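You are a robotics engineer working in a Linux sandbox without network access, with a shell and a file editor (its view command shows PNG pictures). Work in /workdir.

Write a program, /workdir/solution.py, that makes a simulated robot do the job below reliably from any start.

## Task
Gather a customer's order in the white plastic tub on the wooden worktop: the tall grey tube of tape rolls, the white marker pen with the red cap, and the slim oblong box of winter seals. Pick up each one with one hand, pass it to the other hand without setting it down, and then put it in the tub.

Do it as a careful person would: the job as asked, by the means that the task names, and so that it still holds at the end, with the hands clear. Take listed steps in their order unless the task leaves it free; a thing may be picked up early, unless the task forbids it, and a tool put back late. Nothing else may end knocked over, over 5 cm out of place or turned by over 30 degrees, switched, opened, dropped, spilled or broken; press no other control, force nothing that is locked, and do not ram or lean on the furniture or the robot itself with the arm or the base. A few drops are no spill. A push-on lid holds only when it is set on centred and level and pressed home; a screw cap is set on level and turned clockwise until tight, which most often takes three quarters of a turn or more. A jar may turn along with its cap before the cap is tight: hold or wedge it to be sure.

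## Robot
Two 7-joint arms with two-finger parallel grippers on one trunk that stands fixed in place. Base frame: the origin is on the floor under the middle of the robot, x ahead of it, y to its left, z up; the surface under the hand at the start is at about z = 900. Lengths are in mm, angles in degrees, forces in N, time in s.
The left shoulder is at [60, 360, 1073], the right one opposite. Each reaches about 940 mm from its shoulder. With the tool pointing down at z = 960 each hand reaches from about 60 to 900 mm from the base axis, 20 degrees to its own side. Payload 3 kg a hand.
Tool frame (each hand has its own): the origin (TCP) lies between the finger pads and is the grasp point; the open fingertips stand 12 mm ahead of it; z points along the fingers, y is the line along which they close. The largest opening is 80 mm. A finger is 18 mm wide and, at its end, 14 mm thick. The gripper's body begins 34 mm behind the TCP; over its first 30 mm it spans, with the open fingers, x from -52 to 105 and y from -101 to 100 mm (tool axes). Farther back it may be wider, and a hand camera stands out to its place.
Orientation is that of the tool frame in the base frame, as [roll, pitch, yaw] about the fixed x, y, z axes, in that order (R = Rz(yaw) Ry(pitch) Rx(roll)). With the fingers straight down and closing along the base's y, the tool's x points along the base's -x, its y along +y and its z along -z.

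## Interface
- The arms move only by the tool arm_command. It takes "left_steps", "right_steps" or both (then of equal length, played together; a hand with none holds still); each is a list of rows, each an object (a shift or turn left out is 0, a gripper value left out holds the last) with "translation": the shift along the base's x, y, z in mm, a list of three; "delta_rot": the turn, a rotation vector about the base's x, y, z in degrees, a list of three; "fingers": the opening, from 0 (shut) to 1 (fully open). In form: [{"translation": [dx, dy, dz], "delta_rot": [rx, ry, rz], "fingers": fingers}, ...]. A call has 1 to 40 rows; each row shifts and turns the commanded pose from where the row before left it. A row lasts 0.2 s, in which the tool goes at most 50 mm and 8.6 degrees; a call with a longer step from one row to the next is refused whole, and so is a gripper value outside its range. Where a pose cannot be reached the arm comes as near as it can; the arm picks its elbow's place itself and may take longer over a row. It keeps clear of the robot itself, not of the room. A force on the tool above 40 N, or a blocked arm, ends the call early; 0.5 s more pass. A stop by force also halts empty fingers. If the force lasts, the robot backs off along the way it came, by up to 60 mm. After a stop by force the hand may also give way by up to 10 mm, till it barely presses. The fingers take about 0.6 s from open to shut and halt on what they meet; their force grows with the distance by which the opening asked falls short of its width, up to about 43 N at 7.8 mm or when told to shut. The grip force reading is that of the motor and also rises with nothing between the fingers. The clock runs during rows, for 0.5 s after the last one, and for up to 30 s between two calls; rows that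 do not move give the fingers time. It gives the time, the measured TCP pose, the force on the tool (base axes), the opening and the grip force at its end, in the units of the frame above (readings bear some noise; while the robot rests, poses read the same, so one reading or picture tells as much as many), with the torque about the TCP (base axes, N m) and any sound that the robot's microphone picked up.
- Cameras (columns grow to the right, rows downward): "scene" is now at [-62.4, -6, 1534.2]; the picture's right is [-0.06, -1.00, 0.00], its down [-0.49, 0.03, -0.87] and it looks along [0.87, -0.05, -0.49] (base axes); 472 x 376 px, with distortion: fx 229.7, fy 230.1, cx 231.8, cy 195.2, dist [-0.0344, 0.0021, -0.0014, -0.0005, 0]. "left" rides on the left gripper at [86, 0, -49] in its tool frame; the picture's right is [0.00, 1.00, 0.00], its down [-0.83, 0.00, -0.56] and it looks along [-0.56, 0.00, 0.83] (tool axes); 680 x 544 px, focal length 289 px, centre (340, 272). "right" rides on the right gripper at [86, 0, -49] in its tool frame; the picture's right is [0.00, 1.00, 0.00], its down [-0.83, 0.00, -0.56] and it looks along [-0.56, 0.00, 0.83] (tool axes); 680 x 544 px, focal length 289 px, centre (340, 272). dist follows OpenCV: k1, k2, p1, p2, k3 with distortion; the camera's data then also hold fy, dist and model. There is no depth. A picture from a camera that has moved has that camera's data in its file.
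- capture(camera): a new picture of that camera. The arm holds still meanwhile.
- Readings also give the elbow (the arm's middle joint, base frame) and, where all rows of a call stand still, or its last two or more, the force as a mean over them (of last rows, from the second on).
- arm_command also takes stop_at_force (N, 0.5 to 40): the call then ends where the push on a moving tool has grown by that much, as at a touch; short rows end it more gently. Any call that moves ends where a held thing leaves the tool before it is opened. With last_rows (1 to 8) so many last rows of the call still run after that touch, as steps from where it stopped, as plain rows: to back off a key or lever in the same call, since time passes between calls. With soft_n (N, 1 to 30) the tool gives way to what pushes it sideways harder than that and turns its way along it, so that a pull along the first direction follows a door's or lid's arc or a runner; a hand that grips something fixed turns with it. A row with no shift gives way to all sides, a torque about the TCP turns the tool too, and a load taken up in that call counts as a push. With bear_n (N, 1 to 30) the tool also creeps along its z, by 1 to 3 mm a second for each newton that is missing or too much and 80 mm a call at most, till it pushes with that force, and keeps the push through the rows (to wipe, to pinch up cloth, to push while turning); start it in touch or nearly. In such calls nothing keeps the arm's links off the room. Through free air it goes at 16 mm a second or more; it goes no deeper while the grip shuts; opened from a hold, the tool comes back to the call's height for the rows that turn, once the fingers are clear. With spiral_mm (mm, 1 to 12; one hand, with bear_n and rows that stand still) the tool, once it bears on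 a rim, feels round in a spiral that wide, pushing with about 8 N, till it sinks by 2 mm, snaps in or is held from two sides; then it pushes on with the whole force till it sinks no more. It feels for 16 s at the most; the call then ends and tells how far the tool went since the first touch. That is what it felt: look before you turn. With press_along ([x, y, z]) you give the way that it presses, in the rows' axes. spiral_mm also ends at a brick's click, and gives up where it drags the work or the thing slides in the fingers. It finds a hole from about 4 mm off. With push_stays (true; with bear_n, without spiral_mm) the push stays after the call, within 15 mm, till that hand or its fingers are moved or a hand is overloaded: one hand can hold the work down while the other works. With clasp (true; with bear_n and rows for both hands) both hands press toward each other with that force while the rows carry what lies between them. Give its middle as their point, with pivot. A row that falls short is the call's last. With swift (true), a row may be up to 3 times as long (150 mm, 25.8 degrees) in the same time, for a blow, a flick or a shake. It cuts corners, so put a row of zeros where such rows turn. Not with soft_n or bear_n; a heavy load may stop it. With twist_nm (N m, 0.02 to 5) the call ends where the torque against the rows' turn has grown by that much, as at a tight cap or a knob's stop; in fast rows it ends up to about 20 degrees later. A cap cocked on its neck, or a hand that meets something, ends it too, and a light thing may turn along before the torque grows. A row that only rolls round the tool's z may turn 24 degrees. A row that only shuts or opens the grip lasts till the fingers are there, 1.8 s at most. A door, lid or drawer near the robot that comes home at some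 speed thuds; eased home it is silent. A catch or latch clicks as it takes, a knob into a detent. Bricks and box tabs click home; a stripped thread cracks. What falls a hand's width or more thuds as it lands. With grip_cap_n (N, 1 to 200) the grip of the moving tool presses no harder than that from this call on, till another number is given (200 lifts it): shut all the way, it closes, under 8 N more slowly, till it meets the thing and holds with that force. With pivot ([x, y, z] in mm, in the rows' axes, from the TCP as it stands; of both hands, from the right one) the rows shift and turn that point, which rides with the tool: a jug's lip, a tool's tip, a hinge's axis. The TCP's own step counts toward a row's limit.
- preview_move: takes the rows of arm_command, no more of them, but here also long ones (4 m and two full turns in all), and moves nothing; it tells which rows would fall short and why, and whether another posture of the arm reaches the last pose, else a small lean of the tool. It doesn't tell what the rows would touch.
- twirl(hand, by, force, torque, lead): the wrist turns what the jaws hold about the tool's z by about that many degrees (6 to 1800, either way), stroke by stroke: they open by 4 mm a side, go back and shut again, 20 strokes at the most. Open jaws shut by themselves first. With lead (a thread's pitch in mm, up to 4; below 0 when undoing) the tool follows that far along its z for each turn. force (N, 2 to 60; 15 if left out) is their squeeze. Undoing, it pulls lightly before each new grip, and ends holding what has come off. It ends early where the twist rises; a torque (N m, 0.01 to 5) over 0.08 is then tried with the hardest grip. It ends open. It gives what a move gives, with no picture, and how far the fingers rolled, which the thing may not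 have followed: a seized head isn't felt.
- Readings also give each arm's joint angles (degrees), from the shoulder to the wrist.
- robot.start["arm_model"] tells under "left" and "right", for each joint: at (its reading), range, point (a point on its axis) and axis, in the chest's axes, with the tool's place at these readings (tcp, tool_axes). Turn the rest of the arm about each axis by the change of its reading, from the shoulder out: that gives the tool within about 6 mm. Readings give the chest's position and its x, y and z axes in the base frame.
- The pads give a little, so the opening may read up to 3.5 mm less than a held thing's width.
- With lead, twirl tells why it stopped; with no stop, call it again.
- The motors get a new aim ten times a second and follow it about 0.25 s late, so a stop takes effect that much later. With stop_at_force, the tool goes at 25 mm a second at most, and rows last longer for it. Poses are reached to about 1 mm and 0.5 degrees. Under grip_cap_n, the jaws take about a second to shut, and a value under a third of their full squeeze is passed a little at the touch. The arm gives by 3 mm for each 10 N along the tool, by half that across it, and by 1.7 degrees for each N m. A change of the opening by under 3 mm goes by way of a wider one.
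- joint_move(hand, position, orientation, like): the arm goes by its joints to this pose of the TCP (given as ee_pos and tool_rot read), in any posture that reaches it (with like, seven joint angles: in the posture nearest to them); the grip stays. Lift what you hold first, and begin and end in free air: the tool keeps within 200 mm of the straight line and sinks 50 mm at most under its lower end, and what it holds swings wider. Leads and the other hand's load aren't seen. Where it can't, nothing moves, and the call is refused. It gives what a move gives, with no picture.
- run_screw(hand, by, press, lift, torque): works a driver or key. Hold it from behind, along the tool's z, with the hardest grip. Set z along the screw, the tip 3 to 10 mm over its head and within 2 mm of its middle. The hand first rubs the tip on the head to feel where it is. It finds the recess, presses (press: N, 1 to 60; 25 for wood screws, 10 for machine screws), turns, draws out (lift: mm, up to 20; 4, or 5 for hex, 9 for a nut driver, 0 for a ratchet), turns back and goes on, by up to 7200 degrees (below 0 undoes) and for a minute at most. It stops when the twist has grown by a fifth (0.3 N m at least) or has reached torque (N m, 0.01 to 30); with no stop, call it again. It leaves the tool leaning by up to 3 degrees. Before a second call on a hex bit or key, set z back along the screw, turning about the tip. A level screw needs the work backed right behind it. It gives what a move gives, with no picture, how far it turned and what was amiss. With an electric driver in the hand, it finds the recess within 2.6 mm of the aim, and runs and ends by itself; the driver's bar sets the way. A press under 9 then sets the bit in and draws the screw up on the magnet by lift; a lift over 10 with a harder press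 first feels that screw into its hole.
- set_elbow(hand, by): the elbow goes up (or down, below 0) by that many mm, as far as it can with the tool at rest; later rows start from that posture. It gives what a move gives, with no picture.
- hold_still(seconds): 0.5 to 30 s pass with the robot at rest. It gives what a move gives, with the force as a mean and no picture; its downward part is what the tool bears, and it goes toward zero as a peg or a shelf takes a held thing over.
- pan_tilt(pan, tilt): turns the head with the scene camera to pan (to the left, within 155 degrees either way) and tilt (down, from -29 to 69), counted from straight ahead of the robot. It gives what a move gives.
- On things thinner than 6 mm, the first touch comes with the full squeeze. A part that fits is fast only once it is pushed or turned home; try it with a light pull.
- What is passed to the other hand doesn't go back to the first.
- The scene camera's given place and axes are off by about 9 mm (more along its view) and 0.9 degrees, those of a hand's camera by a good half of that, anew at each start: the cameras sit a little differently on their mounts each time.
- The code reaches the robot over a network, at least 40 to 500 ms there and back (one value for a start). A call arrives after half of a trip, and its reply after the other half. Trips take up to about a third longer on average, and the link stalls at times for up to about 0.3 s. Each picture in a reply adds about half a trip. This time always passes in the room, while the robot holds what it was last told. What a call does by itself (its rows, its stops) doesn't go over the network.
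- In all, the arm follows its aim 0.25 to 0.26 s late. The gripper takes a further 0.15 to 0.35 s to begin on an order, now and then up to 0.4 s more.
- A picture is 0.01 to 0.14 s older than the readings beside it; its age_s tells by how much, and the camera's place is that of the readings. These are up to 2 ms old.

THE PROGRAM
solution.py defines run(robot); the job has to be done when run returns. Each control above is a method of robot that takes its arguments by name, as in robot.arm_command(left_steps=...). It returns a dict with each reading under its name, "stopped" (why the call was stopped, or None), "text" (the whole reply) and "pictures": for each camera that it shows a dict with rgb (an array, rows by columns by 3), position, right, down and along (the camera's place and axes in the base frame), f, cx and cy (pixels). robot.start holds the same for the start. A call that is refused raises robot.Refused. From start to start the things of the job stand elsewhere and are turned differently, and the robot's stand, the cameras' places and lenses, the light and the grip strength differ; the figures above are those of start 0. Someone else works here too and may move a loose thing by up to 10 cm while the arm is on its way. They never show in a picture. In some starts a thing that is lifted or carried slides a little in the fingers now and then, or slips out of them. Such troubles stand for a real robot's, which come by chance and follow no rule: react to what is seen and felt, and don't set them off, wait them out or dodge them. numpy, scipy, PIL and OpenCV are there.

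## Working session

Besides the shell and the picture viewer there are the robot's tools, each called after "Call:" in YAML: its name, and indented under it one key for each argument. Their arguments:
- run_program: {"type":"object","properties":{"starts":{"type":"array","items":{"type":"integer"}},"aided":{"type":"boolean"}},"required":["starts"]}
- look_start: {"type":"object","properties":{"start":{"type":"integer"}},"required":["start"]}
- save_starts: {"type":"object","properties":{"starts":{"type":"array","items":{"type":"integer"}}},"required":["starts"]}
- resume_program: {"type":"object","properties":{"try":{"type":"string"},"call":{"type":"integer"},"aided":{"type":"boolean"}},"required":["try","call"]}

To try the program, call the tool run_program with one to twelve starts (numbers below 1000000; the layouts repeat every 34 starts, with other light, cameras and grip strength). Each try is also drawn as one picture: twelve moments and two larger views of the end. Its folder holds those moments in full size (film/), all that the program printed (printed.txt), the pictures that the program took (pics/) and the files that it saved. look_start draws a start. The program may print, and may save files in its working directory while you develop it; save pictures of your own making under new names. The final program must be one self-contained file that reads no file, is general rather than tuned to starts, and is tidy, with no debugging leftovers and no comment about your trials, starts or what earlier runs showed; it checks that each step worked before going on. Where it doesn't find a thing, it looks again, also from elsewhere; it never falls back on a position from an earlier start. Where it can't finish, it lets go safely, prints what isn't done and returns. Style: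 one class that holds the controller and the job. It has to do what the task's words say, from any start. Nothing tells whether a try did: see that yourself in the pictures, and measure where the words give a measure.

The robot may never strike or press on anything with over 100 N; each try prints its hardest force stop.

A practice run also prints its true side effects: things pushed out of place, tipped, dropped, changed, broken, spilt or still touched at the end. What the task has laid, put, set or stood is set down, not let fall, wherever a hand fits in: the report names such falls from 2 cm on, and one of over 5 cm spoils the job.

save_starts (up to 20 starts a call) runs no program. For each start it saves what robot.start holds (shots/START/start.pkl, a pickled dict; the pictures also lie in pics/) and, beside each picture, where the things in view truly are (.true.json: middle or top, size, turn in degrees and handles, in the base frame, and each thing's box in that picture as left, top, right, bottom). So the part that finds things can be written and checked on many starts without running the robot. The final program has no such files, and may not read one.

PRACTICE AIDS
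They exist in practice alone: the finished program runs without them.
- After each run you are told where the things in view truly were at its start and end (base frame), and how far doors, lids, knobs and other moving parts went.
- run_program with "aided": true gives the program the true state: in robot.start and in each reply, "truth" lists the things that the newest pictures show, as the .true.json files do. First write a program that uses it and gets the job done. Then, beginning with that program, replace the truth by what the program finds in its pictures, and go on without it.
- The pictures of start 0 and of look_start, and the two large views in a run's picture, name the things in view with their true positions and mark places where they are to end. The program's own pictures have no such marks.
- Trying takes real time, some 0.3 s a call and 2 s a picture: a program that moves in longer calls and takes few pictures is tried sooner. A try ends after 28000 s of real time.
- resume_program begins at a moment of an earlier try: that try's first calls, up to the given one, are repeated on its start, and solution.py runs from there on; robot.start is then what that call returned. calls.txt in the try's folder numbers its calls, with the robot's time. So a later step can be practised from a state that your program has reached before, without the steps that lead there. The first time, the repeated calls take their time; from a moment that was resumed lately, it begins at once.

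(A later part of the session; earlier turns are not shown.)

```bash
cd /workdir; ls runs/025_start1095 runs/025_start1095/film; cat runs/025_start1095/log.txt | head -150; cat dev/hooks.py; cat dev/replay.py
```

```text
runs/025_start1095:
calls.txt
dump.pkl
film
film.png
log.txt
pics
printed.txt
solution.py

runs/025_start1095/film:
00_0s.png
01_43s.png
02_69s.png
03_101s.png
04_127s.png
05_168s.png
06_219s.png
07_276s.png
08_359s.png
09_476s.png
10_631s.png
11_775s.png
   0.0 c0   == survey
   5.3 c7   search tub [2, 3] L1.57 q0.85 s0.68 [ 740.7  375.2 1008. ] err [-0.3  4.2  0. ] 0
   5.3 c7   search tube [2, 3] L1.29 q0.41 s0.90 [ 647.  -224.6  989. ] err [7.  1.4 0. ] 0 BIG
   5.3 c7   search pen [2, 3] L1.16 q0.45 s1.00 [ 583.  -104.8  908.6] err [ 5.   2.2 -0.4] -1
   5.3 c7   search box [2, 3] L1.34 q0.54 s1.00 [ 871.6 -146.3  930. ] err [5.6 5.7 0. ] 0 BIG
   5.3 c7   search tube [2, 3] L1.29 q0.41 s0.90 [ 647.  -224.6  989. ] err [7.  1.4 0. ] 0 BIG
   5.3 c7   search pen [2, 3] L1.16 q0.45 s1.00 [ 584.1 -104.   908.6] err [ 6.1  3.  -0.4] 0
   5.3 c7   search pen [2, 3] L1.16 q0.45 s1.00 [ 583.  -104.8  908.6] err [ 5.   2.2 -0.4] -1
   5.3 c7   == pick tube
   5.3 c7       try grasp tube left 1.0 [ 647.  -224.6 1060.5] z [ 29.2 -27.3 -91.7]
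   5.3 c7       try grasp tube right 0.0 [ 647.  -224.6 1057.2] z [  -0.   -0. -100.]
   5.3 c7       try grasp pen left 0.1 [ 564.8 -139.5  914.9] z [  6.   11.4 -99.2]
   5.3 c7       try grasp pen right 0.0 [602.1 -68.4 915. ] z [ -6.9 -13.3 -98.9]
   5.3 c7       try grasp box left 13.3 [859.7 -96.1 940.6] z [ 50.4 -68.5 -52.6]
   5.3 c7       try grasp box right 1.3 [ 879.5 -179.8  939.3] z [ 31.2  19.8 -92.9]
   5.3 c7       try put tube left 0.6 [50.7 31.6 -0.   0.1 -9.5  9.1 17.1  5.4]
   5.3 c7       try put pen left 1.1 [-61.8 -48.2  -8.1  -5.8  34.3 -14.1  11.3   2.5]
   5.3 c7       try put box left 0.0 [-40.6  -5.5  -1.4  -0.3   8.7  -0.3  18.    0. ]
   5.3 c7   packing tube right 0.0 0.6 [50.7 31.6 -0.   0.1 -9.5  9.1 17.1  5.4]
  36.9 c13    fit box [4] q0.83 s0.63 err [-2.8  0.1  0. ] 1
  36.9 c13    near box [4] L1.56 q0.80 s0.64 [ 864.1 -151.6  930. ] err [-1.9  0.4  0. ] -0
  36.9 c13    fit tube [4] q0.53 s1.00 err [-1.  -0.4  0. ] 0
  36.9 c13    near tube [4] L1.44 q0.55 s0.89 [ 639.  -226.3  989. ] err [-1.  -0.3  0. ] 0
  36.9 c13    fit pen [4] q0.99 s1.00 err [ 0.1  0.3 -0.4] -0
  36.9 c13    near pen [4] L1.85 q0.98 s1.00 [ 578.1 -106.8  908.6] err [ 0.1  0.2 -0.4] -0
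  36.9 c13  plan_grasp tube right 0.0 [ 639.  -226.4 1057.3] z [   0.1    0.  -100. ]
  43.0 c17    fit box [5] q0.84 s0.67 err [-3.  0.  0.] -0
  43.0 c17    near box [5] L1.59 q0.84 s0.66 [ 863.  -152.1  930. ] err [-3.  -0.1  0. ] 0
  43.0 c17    fit tube [5] q0.55 s1.00 err [-0.5 -0.3  0. ] 0
  43.0 c17    near tube [5] L1.45 q0.57 s0.85 [ 639.2 -226.3  989. ] err [-0.8 -0.3  0. ] 0
  43.0 c17    fit pen [5] q1.01 s1.00 err [ 0.2  0.8 -0.4] -0
  43.0 c17    near pen [5] L1.90 q1.00 s1.00 [ 578.2 -106.3  908.6] err [ 0.2  0.7 -0.4] -0
  51.4 c21  gap right 0 -> 51.7 F [-0.5, 0.8, 0.1] at [ 639.1 -226.4 1057.4]
  53.8 c24    fit tube [6] q0.68 s0.73 err [ 2.2  0.4 -2.3] 2
  53.8 c24    fit tube [6] q0.65 s0.82 err [  3.6   0.8 -18.4] 1 BIG
  53.8 c24  hold True change [-6.1  0.5  2.7] [0.3 2.1 0.1]
  53.8 c24  == hand_over
  53.8 c24  plan_pass 2.8 [ 693.  -211.3 1034.7] [ 1.2 99.8  6.2] [ 694.8  -68.8 1042.7] [  2.7 -96.8 -25.1]
  69.7 c31    fit tube [7, 8] q0.75 s0.82 err [ 1.2 -2.3 -4.9] -2
  69.7 c31    fit tube [7, 8] q0.71 s0.87 err [ 1.7 -0.6 -6.1] -4
  69.7 c31  hold True change [-0.8 -0.8 -5.4] [-0.4 -1.1 -0.4]
  76.7 c36    fit tube [9, 10] q0.70 s0.82 err [ 0.5 -0.5 -5.5] -1
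  76.7 c36    fit tube [9, 10] q0.71 s0.81 err [ 0.3 -0.4 -5. ] -1
  76.7 c36  hold True change [-0.   0.1  1.9] [-0.  -0.6  0.2]
  80.8 c37  gap left 0 -> 51.7 F [1.0, -0.8, 0.1] at [ 696.7  -71.4 1037.1]
  82.3 c38  gap right 76 -> 75.9 F [0.0, -0.5, 0.3] at [ 694.1 -209.8 1033.6]
  83.7 c39  == put
  90.1 c41  plan_put tube left 0.6 [ 50.5  39.7  -0.8   1.4 210.   -2.7  13.3   4.5]
 108.0 c48    fit tube [11, 12] q0.35 s0.81 err [ 1.1  0.8 -0.3] -1
 108.0 c48    fit tube [11, 12] q0.33 s0.72 err [-1.5  0.3  5.9] -0
 108.0 c48  hold True change [ 1.4  0.3 -1.5] [-0.2  1.3  0.2]
 108.0 c48    fit tub [11, 12] q0.84 s0.69 err [0.2 0.2 0. ] 1
 108.0 c48    near tub [11, 12] L1.65 q0.84 s0.69 [ 741.2  371.2 1008. ] err [0.2 0.2 0. ] 1
 108.0 c48  plan_put tube left 0.5 [ 50.3  39.4  -0.6   0.4 212.8  -2.9  13.5   3.6]
 122.4 c52  STOP stopped in row 8 (left hand): the force on the tool changed by as much as was asked; the commanded pose now li [[-0.1, 0.1, -0.3]]
 127.4 c55  gap left 76 -> 75.8 F [0.1, -0.4, 0.8] at [ 790.9  411.5 1064. ]
 131.6 c60  in tub tube [13, 14] q0.36 s1.00 [790.6 408.7 993.1] err [-0.4 -0.3  0.1] 0 180 [904.0, 1082.0]
 131.6 c60  == pick pen
 131.6 c60      try grasp pen left 0.1 [ 559.4 -142.5  915. ] z [  7.   13.6 -98.8]
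 131.6 c60      try grasp pen right 0.0 [596.9 -70.2 915. ] z [ -6.5 -12.8 -99. ]
 131.6 c60      try grasp box left 12.2 [ 853.6 -110.5  946.5] z [ 51.7 -68.5 -51.4]
 131.6 c60      try grasp box right 1.1 [ 870.8 -186.7  939. ] z [ 26.7  18.9 -94.5]
 131.6 c60      try put pen left 1.4 [-49.4  61.4  -6.1   7.6 -59.5  -2.8   9.7   1.8]
 131.6 c60      try put box left 0.0 [-34.4 -39.1   1.6   0.1   0.2   0.8  17.7   2.5]
 131.6 c60  packing pen right 0.0 1.4 [-49.4  61.4  -6.1   7.6 -59.5  -2.8   9.7   1.8]
 146.9 c66    fit pen [15] q0.98 s0.90 err [ 1.4  0.1 -0.4] -0
 146.9 c66    near pen [15] L1.78 q0.98 s0.90 [ 579.4 -106.9  908.6] err [ 1.4  0.1 -0.4] -0
 154.2 c70  gap right 0 -> 15.7 F [0.1, 0.5, -0.2] at [597.9 -70.7 915.2]
 156.6 c73    fit pen [16] q0.98 s0.61 err [ 1.2 -0.2 -0.9] 0
 156.6 c73    fit pen [16] q0.97 s0.61 err [ 1.9  1.2 -1.5] 0
 156.6 c73  hold True change [0.2 0.  1.1] [ 0.1  1.  -0.2]
 156.6 c73  == hand_over
 156.6 c73  plan_pass 1.9 [ 674.7 -179.1  967.3] [-25.9  49.3 -83.1] [682.3 -84.8 996.9] [-10.1 -94.2 -32.1]
 163.1 c75  STOP stopped in row 14 (right hand): the held thing left the tool; the commanded pose is now the measured one [[-0.6, -0.2, 0.4]]
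 164.2 c76  !! hand_over RuntimeError('the pen slipped out')
 164.2 c76  == survey
 172.0 c83    fit tub [17, 18] q0.80 s0.69 err [-0.8  4.1  0. ] 1
 172.0 c83    near tub [17, 18] L1.49 q0.84 s0.60 [ 740.1  375.  1008. ] err [-0.9  4.   0. ] 1
 172.0 c83  search tube [17, 18] L1.03 q0.42 s1.00 [ 874.4 -174.4  926. ] err [  83.4 -583.4  -67. ] 90 BIG
 172.0 c83  search pen [17, 18] L1.51 q0.69 s1.00 [ 595.2 -109.   908.6] err [ 3.2 -0.  -0.4] 0
 172.0 c83  search box [17, 18] L1.35 q0.54 s1.00 [ 871.3 -146.9  930. ] err [5.3 5.1 0. ] 0 BIG
 172.0 c83  search tube [17, 18] L1.03 q0.43 s1.00 [ 874.3 -174.2  926. ] err [  83.3 -583.2  -67. ] 90 BIG
 172.0 c83  search box [17, 18] L1.35 q0.54 s1.00 [ 871.3 -147.   930. ] err [5.3 5.  0. ] 0 BIG
 172.0 c83  search tube [17, 18] none
 172.0 c83  == pick pen
 172.0 c83      try grasp pen left 0.1 [ 555.5 -109.3  915. ] z [ 15.2   0.1 -98.8]
 172.0 c83      try grasp pen right 0.0 [ 635.3 -108.8  914.9] z [-13.1  -0.2 -99.1]
 172.0 c83      try grasp box left 13.4 [859.4 -96.9 943.7] z [ 50.5 -69.4 -51.3]
 172.0 c83      try grasp box right 1.4 [ 879.3 -180.4  940.4] z [ 30.2  23.3 -92.4]
 172.0 c83      try put pen left 1.1 [-63.1 -48.4  -8.   -6.1  35.5  -7.7  10.2   1.7]
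 172.0 c83      try put box left 0.0 [-35.3  38.5  -3.8  -1.1  15.4   2.3  17.7   3.3]
 172.0 c83  packing pen right 0.0 1.1 [-63.1 -48.4  -8.   -6.1  35.5  -7.7  10.2   1.7]
 203.0 c89    fit pen [19] q1.01 s0.90 err [ 0.1 -2.1 -0.4] -0
 203.0 c89    near pen [19] L1.81 q1.01 s0.90 [ 592.2 -111.1  908.6] err [ 0.2 -2.1 -0.4] -0
 209.9 c93  gap right 0 -> 15.7 F [0.7, 0.6, 0.4] at [ 632.7 -111.7  915.1]
 212.3 c96    fit pen [20] q1.03 s0.61 err [ 2.4 -1.1 -2.2] 1
 212.3 c96    fit pen [20] q1.03 s0.61 err [ 2.4 -1.2 -2.4] 1
 212.3 c96  hold True change [-2.1  0.3  1.2] [-0.  -0.1  0.2]
 212.3 c96  == hand_over
 212.3 c96  plan_pass 1.7 [680.9 -31.2 974. ] [-17.6  70.3 -68.9] [ 659.3   45.1 1027.9] [ 18.9 -83.  -52.5]
 224.6 c103   fit pen [21, 22] q0.81 s0.81 err [-1.8 -1.7 -1.1] 1
 224.6 c103   fit pen [21, 22] q0.81 s0.81 err [-1.3 -2.6 -2.4] 1
 224.6 c103 hold True change [ 0.3 -0.6 -0.8] [ 0.2  1.1 -0.4]
 231.4 c108   fit pen [23, 24] q0.92 s0.78 err [-2.2 -1.   1.1] 1
 231.4 c108   fit pen [23, 24] q0.92 s0.78 err [-2.2 -0.9  1. ] 1
 231.4 c108 hold True change [ 2.  -0.1 -0.8] [0.1 0.2 0.1]
 235.2 c109 gap left 0 -> 19.7 F [2.0, -0.4, 0.2] at [ 657.1   44.4 1031.3]
 236.5 c110 gap right 40 -> 39.9 F [-0.3, -0.4, -0.6] at [680.5 -30.  975.6]
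 237.9 c111 == put
 243.5 c113 plan_put pen left 3.1 [-61.  -41.5  -7.3  -3.8  37.8  -6.4  11.1   1.9]
 261.1 c121   fit pen [25, 26] q0.58 s0.80 err [-0.  -1.8 -3.6] -3
 261.1 c121   fit pen [25, 26] q0.59 s0.78 err [-0.2 -1.7 -3.7] -6
 261.1 c121 hold True change [-4.1  0.3  2.9] [ 0.2  0.9 -0.1]
 261.1 c121   fit tub [25, 26] q0.87 s0.84 err [-0.8 -1.1  0. ] 1
 261.1 c121   near tub [25, 26] L1.73 q0.88 s0.78 [ 740.3  369.9 1008. ] err [-0.7 -1.1  0. ] 1
 261.1 c121   fit box [25, 26] q0.75 s0.31 err [-1.3 -0.1  0. ] 1
 261.1 c121   near box [25, 26] L1.32 q0.75 s0.31 [ 864.6 -152.1  930. ] err [-1.4 -0.1  0. ] 0
 261.1 c121 plan_put pen left 0.9 [-62.  -49.2  -8.5  -5.   39.2  -6.1  11.3   2.9]
 275.8 c125 STOP stopped in row 9 (left hand): the force on the tool changed by as much as was asked; the commanded pose now li [[0.5, 0.1, 0.4]]
 279.9 c128 gap left 44 -> 43.2 F [-0.2, 0.9, 1.9] at [ 662.   310.9 1025.2]
 284.2 c133 in tub pen [27, 28] q0.48 s0.64 [663.8 308.8 971.3] err [ 1.8 -2.2  0.3] -1 74 [903.0, 1039.0]
 284.2 c133 == pick box
 284.2 c133     try grasp box left 11.6 [ 853.2 -104.9  946.5] z [ 48.4 -70.  -52.6]
 284.2 c133     try grasp box right 1.2 [ 856.5 -118.6  939.3] z [ 35.2  -4.8 -93.5]
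 284.2 c133     try put box left 0.0 [ -8.2 -41.7  -1.1  -1.1  43.3  -0.4  17.7   0.5]
 284.2 c133 packing box right 1.2 0.0 [ -8.2 -41.7  -1.1  -1.1  43.3  -0.4  17.7   0.5]
 300.4 c139   fit box [29] q0.55 s0.92 err [-0.6  0.6  0. ] 0
 300.4 c139   near box [29] L1.31 q0.56 s0.92 [ 864.9 -150.5  930. ] err [-1.1  1.5  0. ] -0
 306.7 c142 gap right 0 -> 17.1 F [0.1, 0.0, -0.4] at [ 857.4 -116.7  939.4]
 308.1 c143 !! pick RuntimeError('the box slipped out')
 308.1 c143 == survey
 318.3 c150   fit tub [30, 31] q0.78 s0.68 err [-1.3  3.7  0. ] 1
 318.3 c150   near tub [30, 31] L1.49 q0.82 s0.59 [ 740.   372.8 1008. ] err [-1.   3.8  0. ] 1
 318.3 c150 search tube [30, 31] L0.88 q0.33 s1.00 [ 910.2 -149.7  926. ] err [ 120.2 -557.7  -67. ] 90 BIG
 318.3 c150 search pen [30, 31] none
 318.3 c150 search box [30, 31] L1.44 q0.58 s1.00 [ 918.3 -119.7  909. ] err [-2.7  3.3  0. ] -0
 318.3 c150 search tube [30, 31] none
 318.3 c150 search pen [30, 31] none
 318.3 c150 == pick box
 318.3 c150     try grasp box left 242.9 [903.1 -74.9 926.3] z [ 56.1 -55.9 -61.1]
 318.3 c150     try grasp box right 61.1 [ 933.9 -166.   927.5] z [ 59.8 -20.  -77.6]
 318.3 c150     try put box left 0.1 [-30.2 -23.9  -4.6  -0.4   5.1   2.3  17.    1.9]
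 318.3 c150 packing box right 61.1 0.1 [-30.2 -23.9  -4.6  -0.4   5.1   2.3  17.    1.9]
 318.3 c150 plan_grasp box left 216.6 [901.2 -69.1 928.6] z [ 56.3 -53.9 -62.7]
 318.3 c150 plan_grasp box right 55.3 [ 931.7 -159.6  924. ] z [ 61.7 -23.1 -75.2]
 318.3 c150 !! pick RuntimeError('the box cannot be taken from where it is')
 318.3 c150 == survey
 342.3 c157   fit tub [32] q0.90 s1.00 err [3.2 1.7 0. ] 1
 342.3 c157   near tub [32] L1.78 q0.93 s0.85 [ 743.8  370.8 1008. ] err [2.8 1.8 0. ] 1
 342.3 c157 search tube [32, 33] L0.99 q0.44 s0.51 [ 888.1 -115.7  926. ] err [  98.1 -523.7  -67. ] 90 BIG


# ================= development hooks =================
import pickle, time, traceback
from copy import deepcopy
np.set_printoptions(suppress=True, precision=1, linewidth=200)
NM = {'tape tube': 'tube', 'white tub': 'tub', 'marker pen': 'pen', 'half-size winter seal box': 'box'}


class Spy:
    def __init__(s, robot):
        s.r, s.Refused, s.start, s.time, s.truth, s.npic, s.last = robot, robot.Refused, robot.start, 0, {}, 0, robot.start
        s.note(robot.start); s.calls = 0; s.joints = []

    def note(s, r):
        s.time = r.get('time', s.time)
        s.seen = {NM[t['name']]: t for t in r.get('truth') or [] if t['name'] in NM}
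        s.truth.update(s.seen)

    def __getattr__(s, k):
        def f(**kw):
            r = getattr(s.r, k)(**kw); s.calls += 1
            if k == 'capture':
                s.note(r); s.npic += 1
            elif k == 'preview_move':
                if 'fall short' in r['text']: log('PREVIEW', r['text'][:400])
            else:
                s.time = r.get('time', s.time); s.last = r
                for h in OTHER:
                    if h + '_steps' in kw or kw.get('hand') == h:
                        s.joints.append((h, r[h + '_ee_pos'], r[h + '_tool_rot'], r[h + '_joint angles'], r[h + '_elbow']))
                if k in ('set_elbow', 'joint_move'): log(k, kw.get('hand'), kw.get('by'), r[kw['hand'] + '_joint angles'])
                if r['stopped']: log('STOP', r['stopped'][:110], [r[h + '_ft_force'] for h in OTHER if h + '_steps' in kw])
            return r
        return f


LOG = []
def log(*a):
    LOG.append(f'{SPY.time:6.1f} c{SPY.calls:<3} ' + ' '.join(str(x) for x in a))
    open('log.txt', 'a').write(LOG[-1] + '\n')


class Dev(OrderPacker):
    shots = []

    def err(s, name, pose):
        t = SPY.truth.get(name)
        if not t: return ''
        d = pose[:3, 3] - t['centre']
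        if name == 'tub': d[2] = 0; e = (np.degrees(np.arctan2(pose[1, 0], pose[0, 0])) - t['yaw'] + 45) % 90 - 45
        elif name == 'tube': e = np.degrees(np.arccos(abs(pose[2, 2]))) - min(t['tilt'], 180 - t['tilt'])
        else: e = (np.degrees(np.arctan2(pose[1, 2], pose[0, 2])) - t['yaw'] + 90) % 180 - 90
        return f'err {d} {e:.0f}' + (' BIG' if np.linalg.norm(d) > 7 else '')

    def view_of(s, hand, picture):
        v = super().view_of(hand, picture)
        v.id = len(s.shots)
        s.shots.append(dict(hand=hand, picture={k: (cv2.imencode('.png', x)[1] if k == 'rgb' else x) for k, x in picture.items()}, truth=deepcopy(SPY.truth),
                            state=s.state()))
        return v

    def state(s):
        return deepcopy({k: x for k, x in s.__dict__.items() if k not in ('robot', 'rng', 'events')})

    def event(s, kind, views, **kw):
        s.events.append(dict(kind=kind, views=[v.id for v in views], state=s.state(), truth=deepcopy(SPY.truth), **kw))

    def calibrate(s, hand, picture):
        super().calibrate(hand, picture)
        if hand not in s.mount: log('CALIBRATION FAILED', hand)

    def search(s, name, views, around=None):
        s.event('search', views, name=name, around=around); s.quiet = True
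        f = super().search(name, views, around); s.quiet = False
        s.events[-1]['fit'] = f
        log('search' if around is None else '  near', name, [v.id for v in views], *((f'L{f.likeness:.2f} q{f.quality:.2f} s{f.seen:.2f}', f.pose[:3, 3], s.err(name, f.pose)) if f else ('none',)))
        return f

    def search_tub(s, name, views, *a):
        s.event('search_tub', views, name=name, args=a); s.quiet = True
        f = super().search_tub(name, views, *a); s.quiet = False
        s.events[-1]['fit'] = f
        t = SPY.truth.get(name, {})
        log('in tub', name, [v.id for v in views], *((f'q{f.quality:.2f} s{f.seen:.2f}', f.pose[:3, 3], s.err(name, f.pose)) if f else ('none',)), t.get('tilt'), t.get('foot_top_z'))
        return f

    def recheck(s, views):
        s.event('recheck', views); return super().recheck(views)

    def measure_hold(s, views):
        s.event('hold', views); b = s.held.pose
        r = super().measure_hold(views)
        s.events[-1]['pose'] = s.carried()
        d = s.held.pose @ inverse(b)
        log('hold', r, 'change', d[:3, 3], rotvec_between(np.eye(4), d))
        return r

    quiet = False
    def fit(s, name, views, *a, **k):
        f = super().fit(name, views, *a, **k)
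        if not s.quiet: log('  fit', name, [v.id for v in views], f'q{f.quality:.2f} s{f.seen:.2f}', s.err(name, f.pose))
        return f

    def plan_grasp(s, name, hand):
        g = super().plan_grasp(name, hand)
        log('plan_grasp' if s is MAIN else '    try grasp', name, hand, f'{g.cost:.1f}', g.tool[:3, 3], 'z', g.tool[:3, 2] * 100); return g

    def plan_put(s, name, hand, *a, **k):
        g = super().plan_put(name, hand, *a, **k)
        log('plan_put' if s is MAIN else '    try put', name, hand, f'{g.cost:.1f}', g.choice); return g

    def plan_packing(s, name):
        g, p = super().plan_packing(name)
        log('packing', name, g.hand, f'{g.cost:.1f} {p.cost:.1f}', p.choice); return g, p

    def plan_pass(s, *a):
        g = super().plan_pass(*a)
        log('plan_pass', f'{g.cost:.1f}', g.giver[:3, 3], g.giver[:3, 2] * 100, g.taker[:3, 3], g.taker[:3, 2] * 100); return g

    def set_gap(s, hand, gap):
        try: super().set_gap(hand, gap)
        finally: log('gap', hand, f'{gap:.0f} ->', s.gap[hand], 'F', SPY.last[hand + '_ft_force'], 'at', s.tool[hand][:3, 3])


def staged(k):
    def f(s, *a, **kw):
        log('==', k, *[x for x in a if isinstance(x, (str, tuple))])
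        try: return getattr(OrderPacker, k)(s, *a, **kw)
        except Exception as e:
            log('!!', k, repr(e)); raise
    return f
for k in ('survey', 'pick', 'hand_over', 'put', 'set_aside', 'look_into_tub', 'set_down', 'check_result'):
    if hasattr(OrderPacker, k): setattr(Dev, k, staged(k))


def run(robot):
    global SPY, MAIN
    SPY = Spy(robot); Dev.shots = []
    MAIN = P = Dev(SPY); P.events = []
    try:
        P.do_job()
    except Exception:
        print(traceback.format_exc()[-900:]); log(traceback.format_exc())
    finally:
        pickle.dump(dict(shots=Dev.shots, events=P.events, joints=SPY.joints), open('dump.pkl', 'wb'))
        print('time', SPY.time, 'pics', SPY.npic, 'calls', SPY.calls, 'cpu', round(time.process_time()))
import sys,pickle,types,glob
from copy import deepcopy
sys.path.insert(0,'/workdir/dev')
from prog import *
np.set_printoptions(suppress=True,precision=1,linewidth=200)
def load(run):
    run=glob.glob(f'/workdir/runs/*{run}*')[-1] if '/' not in run else run
    return pickle.load(open(run+'/dump.pkl','rb'))
def packer(state):
    P=OrderPacker.__new__(OrderPacker); P.__dict__.update(deepcopy(state)); P.rng=np.random.default_rng(0); P.tool=P.__dict__.get('measured',P.tool); return P
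def view(D,i):
    s=D['shots'][i]; P=packer(s['state']); pic=dict(s['picture']); pic['rgb']=cv2.imdecode(pic['rgb'],1)
    v=P.view_of(s['hand'],pic); v.rgb=pic['rgb']; return v
def draw(img,v,name,pose,col):
    u,w,d=project(v,transform(pose,corners_of(SHAPES[name])))
    if (d>5).all(): cv2.polylines(img,[cv2.convexHull(np.c_[u,w].astype(np.int32))],True,col,1)
def sheet(imgs,path,cols=2,scale=1):
    imgs=list(imgs)
    while len(imgs)%cols: imgs.append(np.zeros_like(imgs[0]))
    im=np.vstack([np.hstack(imgs[k:k+cols]) for k in range(0,len(imgs),cols)])
    cv2.imwrite(path,cv2.resize(im,None,fx=scale,fy=scale,interpolation=cv2.INTER_AREA)[...,::-1])
if __name__=='__main__':
    D=load(sys.argv[1]); out=[]
    for i in map(int,sys.argv[2:]):
        v=view(D,i); img=v.rgb.copy(); st=D['shots'][i]['state']
        for n,p in st['places'].items(): draw(img,v,n,p,(0,200,255))
        for e in D['events']:
            if i in e['views']:
                if e.get('fit'): draw(img,v,e['name'],e['fit'].pose,(0,255,0))
                if 'pose' in e: draw(img,v,e['state']['held'].name,e['pose'],(255,0,255))
        cv2.putText(img,str(i),(5,20),0,0.7,(255,255,0),2); out.append(img)
    n=len(out); sheet(out,'/workdir/pics/replay.png',cols=2 if n<5 else 3,scale=1 if n<5 else 0.7)
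```

View /workdir/runs/025_start1095/film.png

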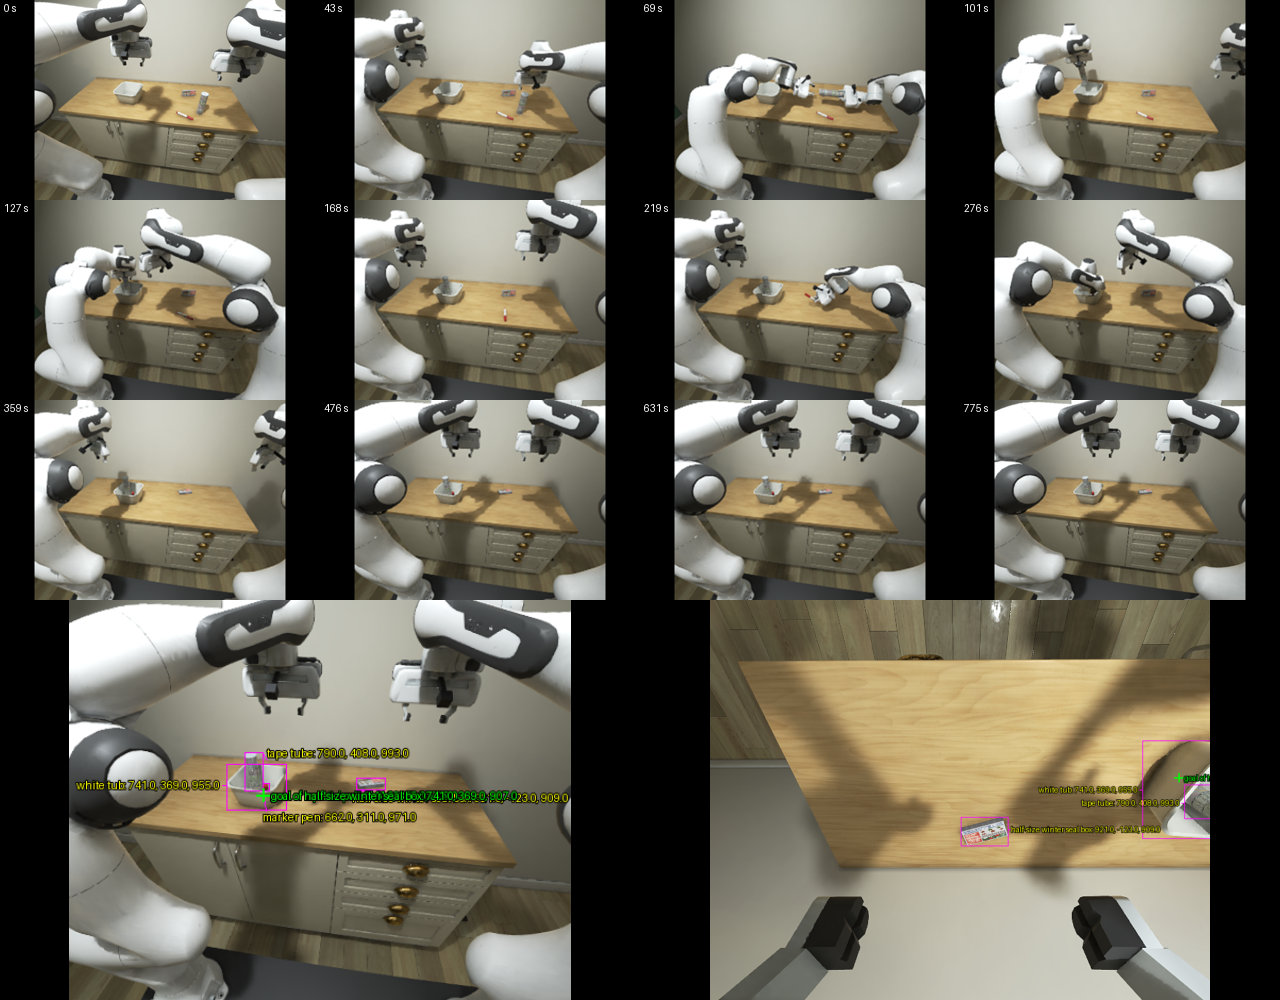

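```bash
cd /workdir/dev; export OPENBLAS_NUM_THREADS=1; python3 replay.py 025_start1095 29 31; sed -n 135,150p ../runs/025_start1095/calls.txt | cut -c1-400; grep -h "slipped" ../runs/01[67]*/log.txt ../runs/025*/log.txt | head -30
```

```text
135 295.5 s arm_command
136 296.3 s preview_move
137 299.3 s arm_command
138 300.4 s hold_still
139 300.5 s capture
140 302.0 s arm_command
141 305.1 s arm_command
142 306.7 s arm_command
143 308.1 s arm_command
144 308.8 s preview_move
145 314.2 s arm_command
146 314.9 s preview_move
147 317.1 s arm_command
148 318.3 s hold_still
149 318.4 s capture
150 318.7 s capture
  64.0 c19  !! hand_over RuntimeError('the tube slipped out')
 302.2 c123 !! put RuntimeError('the box slipped out')
 408.5 c170 !! put RuntimeError('the box slipped out')
 326.5 c136 !! put RuntimeError('the box slipped out')
 381.2 c162 !! hand_over RuntimeError('the box slipped out')
  55.1 c19  !! hand_over RuntimeError('the tube slipped out')
 164.2 c76  !! hand_over RuntimeError('the pen slipped out')
 308.1 c143 !! pick RuntimeError('the box slipped out')
```

View /workdir/pics/replay.png

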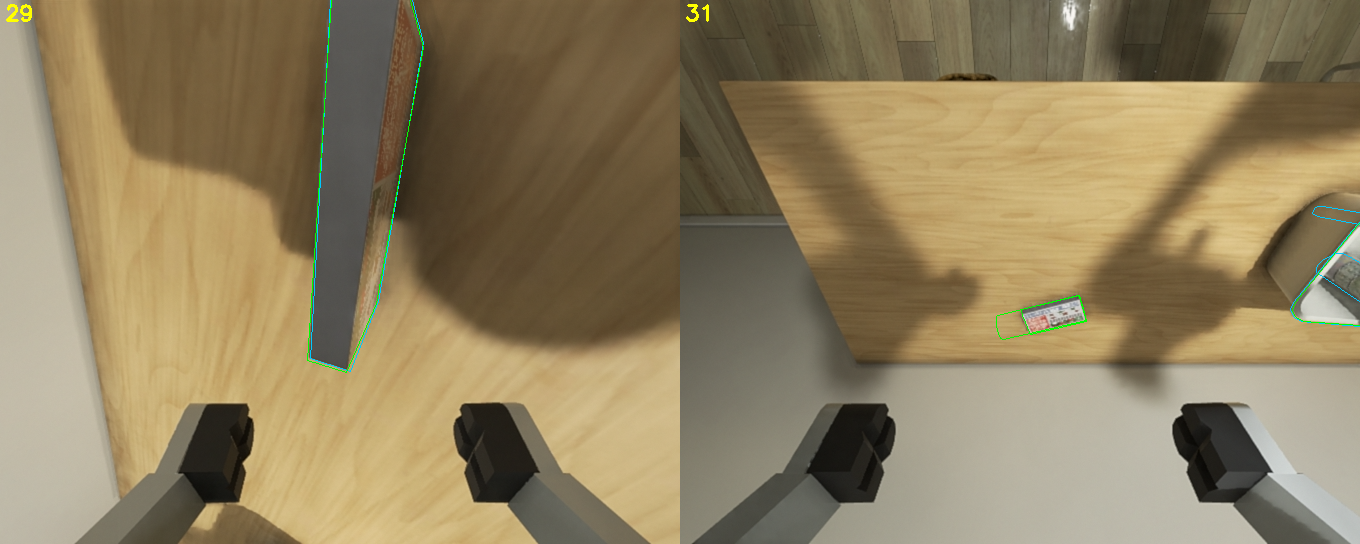

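```bash
cd /workdir; cat runs/025_start1095/printed.txt | head; cat dev/fake.py
```

```text
Setback with the pen: the pen slipped out.
Setback with the box: the box slipped out.
Setback with the box: the box cannot be taken from where it is.
Setback with the box: the box cannot be taken from where it is.
Setback with the box: the box cannot be taken from where it is.
Setback with the box: the box cannot be taken from where it is.
Setback with the box: the box cannot be taken from where it is.
Setback with the box: the box cannot be taken from where it is.
Setback with the box: the box cannot be taken from where it is.
Setback with the box: the box cannot be taken from where it is.
"""kinematic stand-in: tests the planners on all layouts"""
import os,sys,pickle,json,time,types
sys.path.insert(0,'/workdir/dev')
from prog import *
from t_start import NM
def truth(i):
    th={}
    for c in ['scene','left','right']:
        for t in json.load(open(f'/workdir/shots/{i}/pics/000_{c}.true.json'))['things']:
            n=NM[t['name']]; th[n]=resting(RESTS[n][0],*t['centre'][:2],t['yaw'])
    return th
def tilt(T): return np.degrees(np.arccos(-T[2,2]))
class K(OrderPacker):
    def jump(s,h,T,gap=None):
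        s.tool[h]=T; s.joints[h]=[0]*6+[posture(h,T).roll]
        if gap is not None: s.gap[h]=gap
    def travel(s,h,goal,gap=None):
        p=s.plan_path(h,goal,max(gap or 0,s.gap[h]))
        assert np.abs(p[-1]-goal).max()<1e-3,(p[-1],goal)
        s.worst=max(s.worst,posture(h,np.array(p)).strain.max()); s.jump(h,goal,gap)
if __name__=='__main__':
  for i in map(int,sys.argv[1:]) if len(sys.argv)>1 else range(34):
    P=K(types.SimpleNamespace(start=pickle.load(open(f'/workdir/shots/{i}/start.pkl','rb'))))
    f=550 if i in(4,8,13,31,33) else 500
    P.worktop=(np.array([f,-650]),np.array([f+595,850])); P.places=truth(i); P.worst=0
    P.park('left');P.park('right')
    for n in ORDER:
        t0=time.time(); g,t='right','left'; line=f'{i} {n:4}'; P.worst=0
        try:
            G,put=P.plan_packing(n); g=G.hand; t=OTHER[g]; line+=' '+g[0]; t1=time.time()
            d=put.hold[:3,2]; line+=f' put {put.cost:4.1f} b{np.degrees(np.arctan2(d[0],d[2])):3.0f} tt{tilt(put.way[-1]):3.0f} th{tilt(put.thing):3.0f} e{put.choice[7]:3.0f} r{np.hypot(*put.choice[:2]):3.0f} d{put.choice[6]:3.0f}'
            if os.environ.get('PUT'):
                P.packed.add(n)
                P.places[n]=settled(n,put.thing,P.places['tub']); print(line,end=' | ' if n!='box' else '\n',flush=True); continue
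            t2=time.time()
            line+=f' | gr {G.cost:4.1f} t{tilt(G.tool):3.0f} sk{np.linalg.norm(rotvec_between(G.tool@G.hold,P.places[n])):3.0f}'
            P.park(t); P.travel(g,G.tool@shift(z=-HOVER),G.gap); P.jump(g,moved(G.tool,35*unit(2*UP-G.tool[:3,2])),G.width)
            del P.places[n]; P.held=SimpleNamespace(name=n,hand=g,pose=G.hold,passed=False); t3=time.time()
            gap=80 if n=='tube' else 50
            H=P.plan_pass(put.hold,gap); t4=time.time()
            line+=f' | pass {H.cost:4.1f} {(H.giver@P.held.pose)[:3,3].astype(int)} t{tilt(H.giver):3.0f},{tilt(H.taker):3.0f}'
            P.travel(g,H.giver); P.travel(t,H.taker@shift(z=-HOVER),gap); P.jump(t,H.taker,2*SHAPES[n].half[1])
            P.held=SimpleNamespace(name=n,hand=t,pose=put.hold,passed=True); P.jump(g,H.giver@shift(z=-HOVER),G.width+24)
            P.park(g); P.travel(t,put.way[0]); P.watch_tub(g,put.way); P.held=None; P.packed.add(n); P.places[n]=put.thing
            P.places[n]=settled(n,put.thing,P.places['tub'])
            P.jump(t,moved(put.way[-1],70*unit(UP-put.way[-1][:3,2])),50); P.park(t)
            line+=f' w{P.worst:.0f} {t1-t0:.1f} {t2-t1:.1f} {t4-t3:.1f} {time.time()-t0:.0f}s'
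        except Exception as e:
            line+=' FAIL '+repr(e)[:150]; print(line); 
            if not isinstance(e,RuntimeError): raise
            break
        print(line,flush=True)
```

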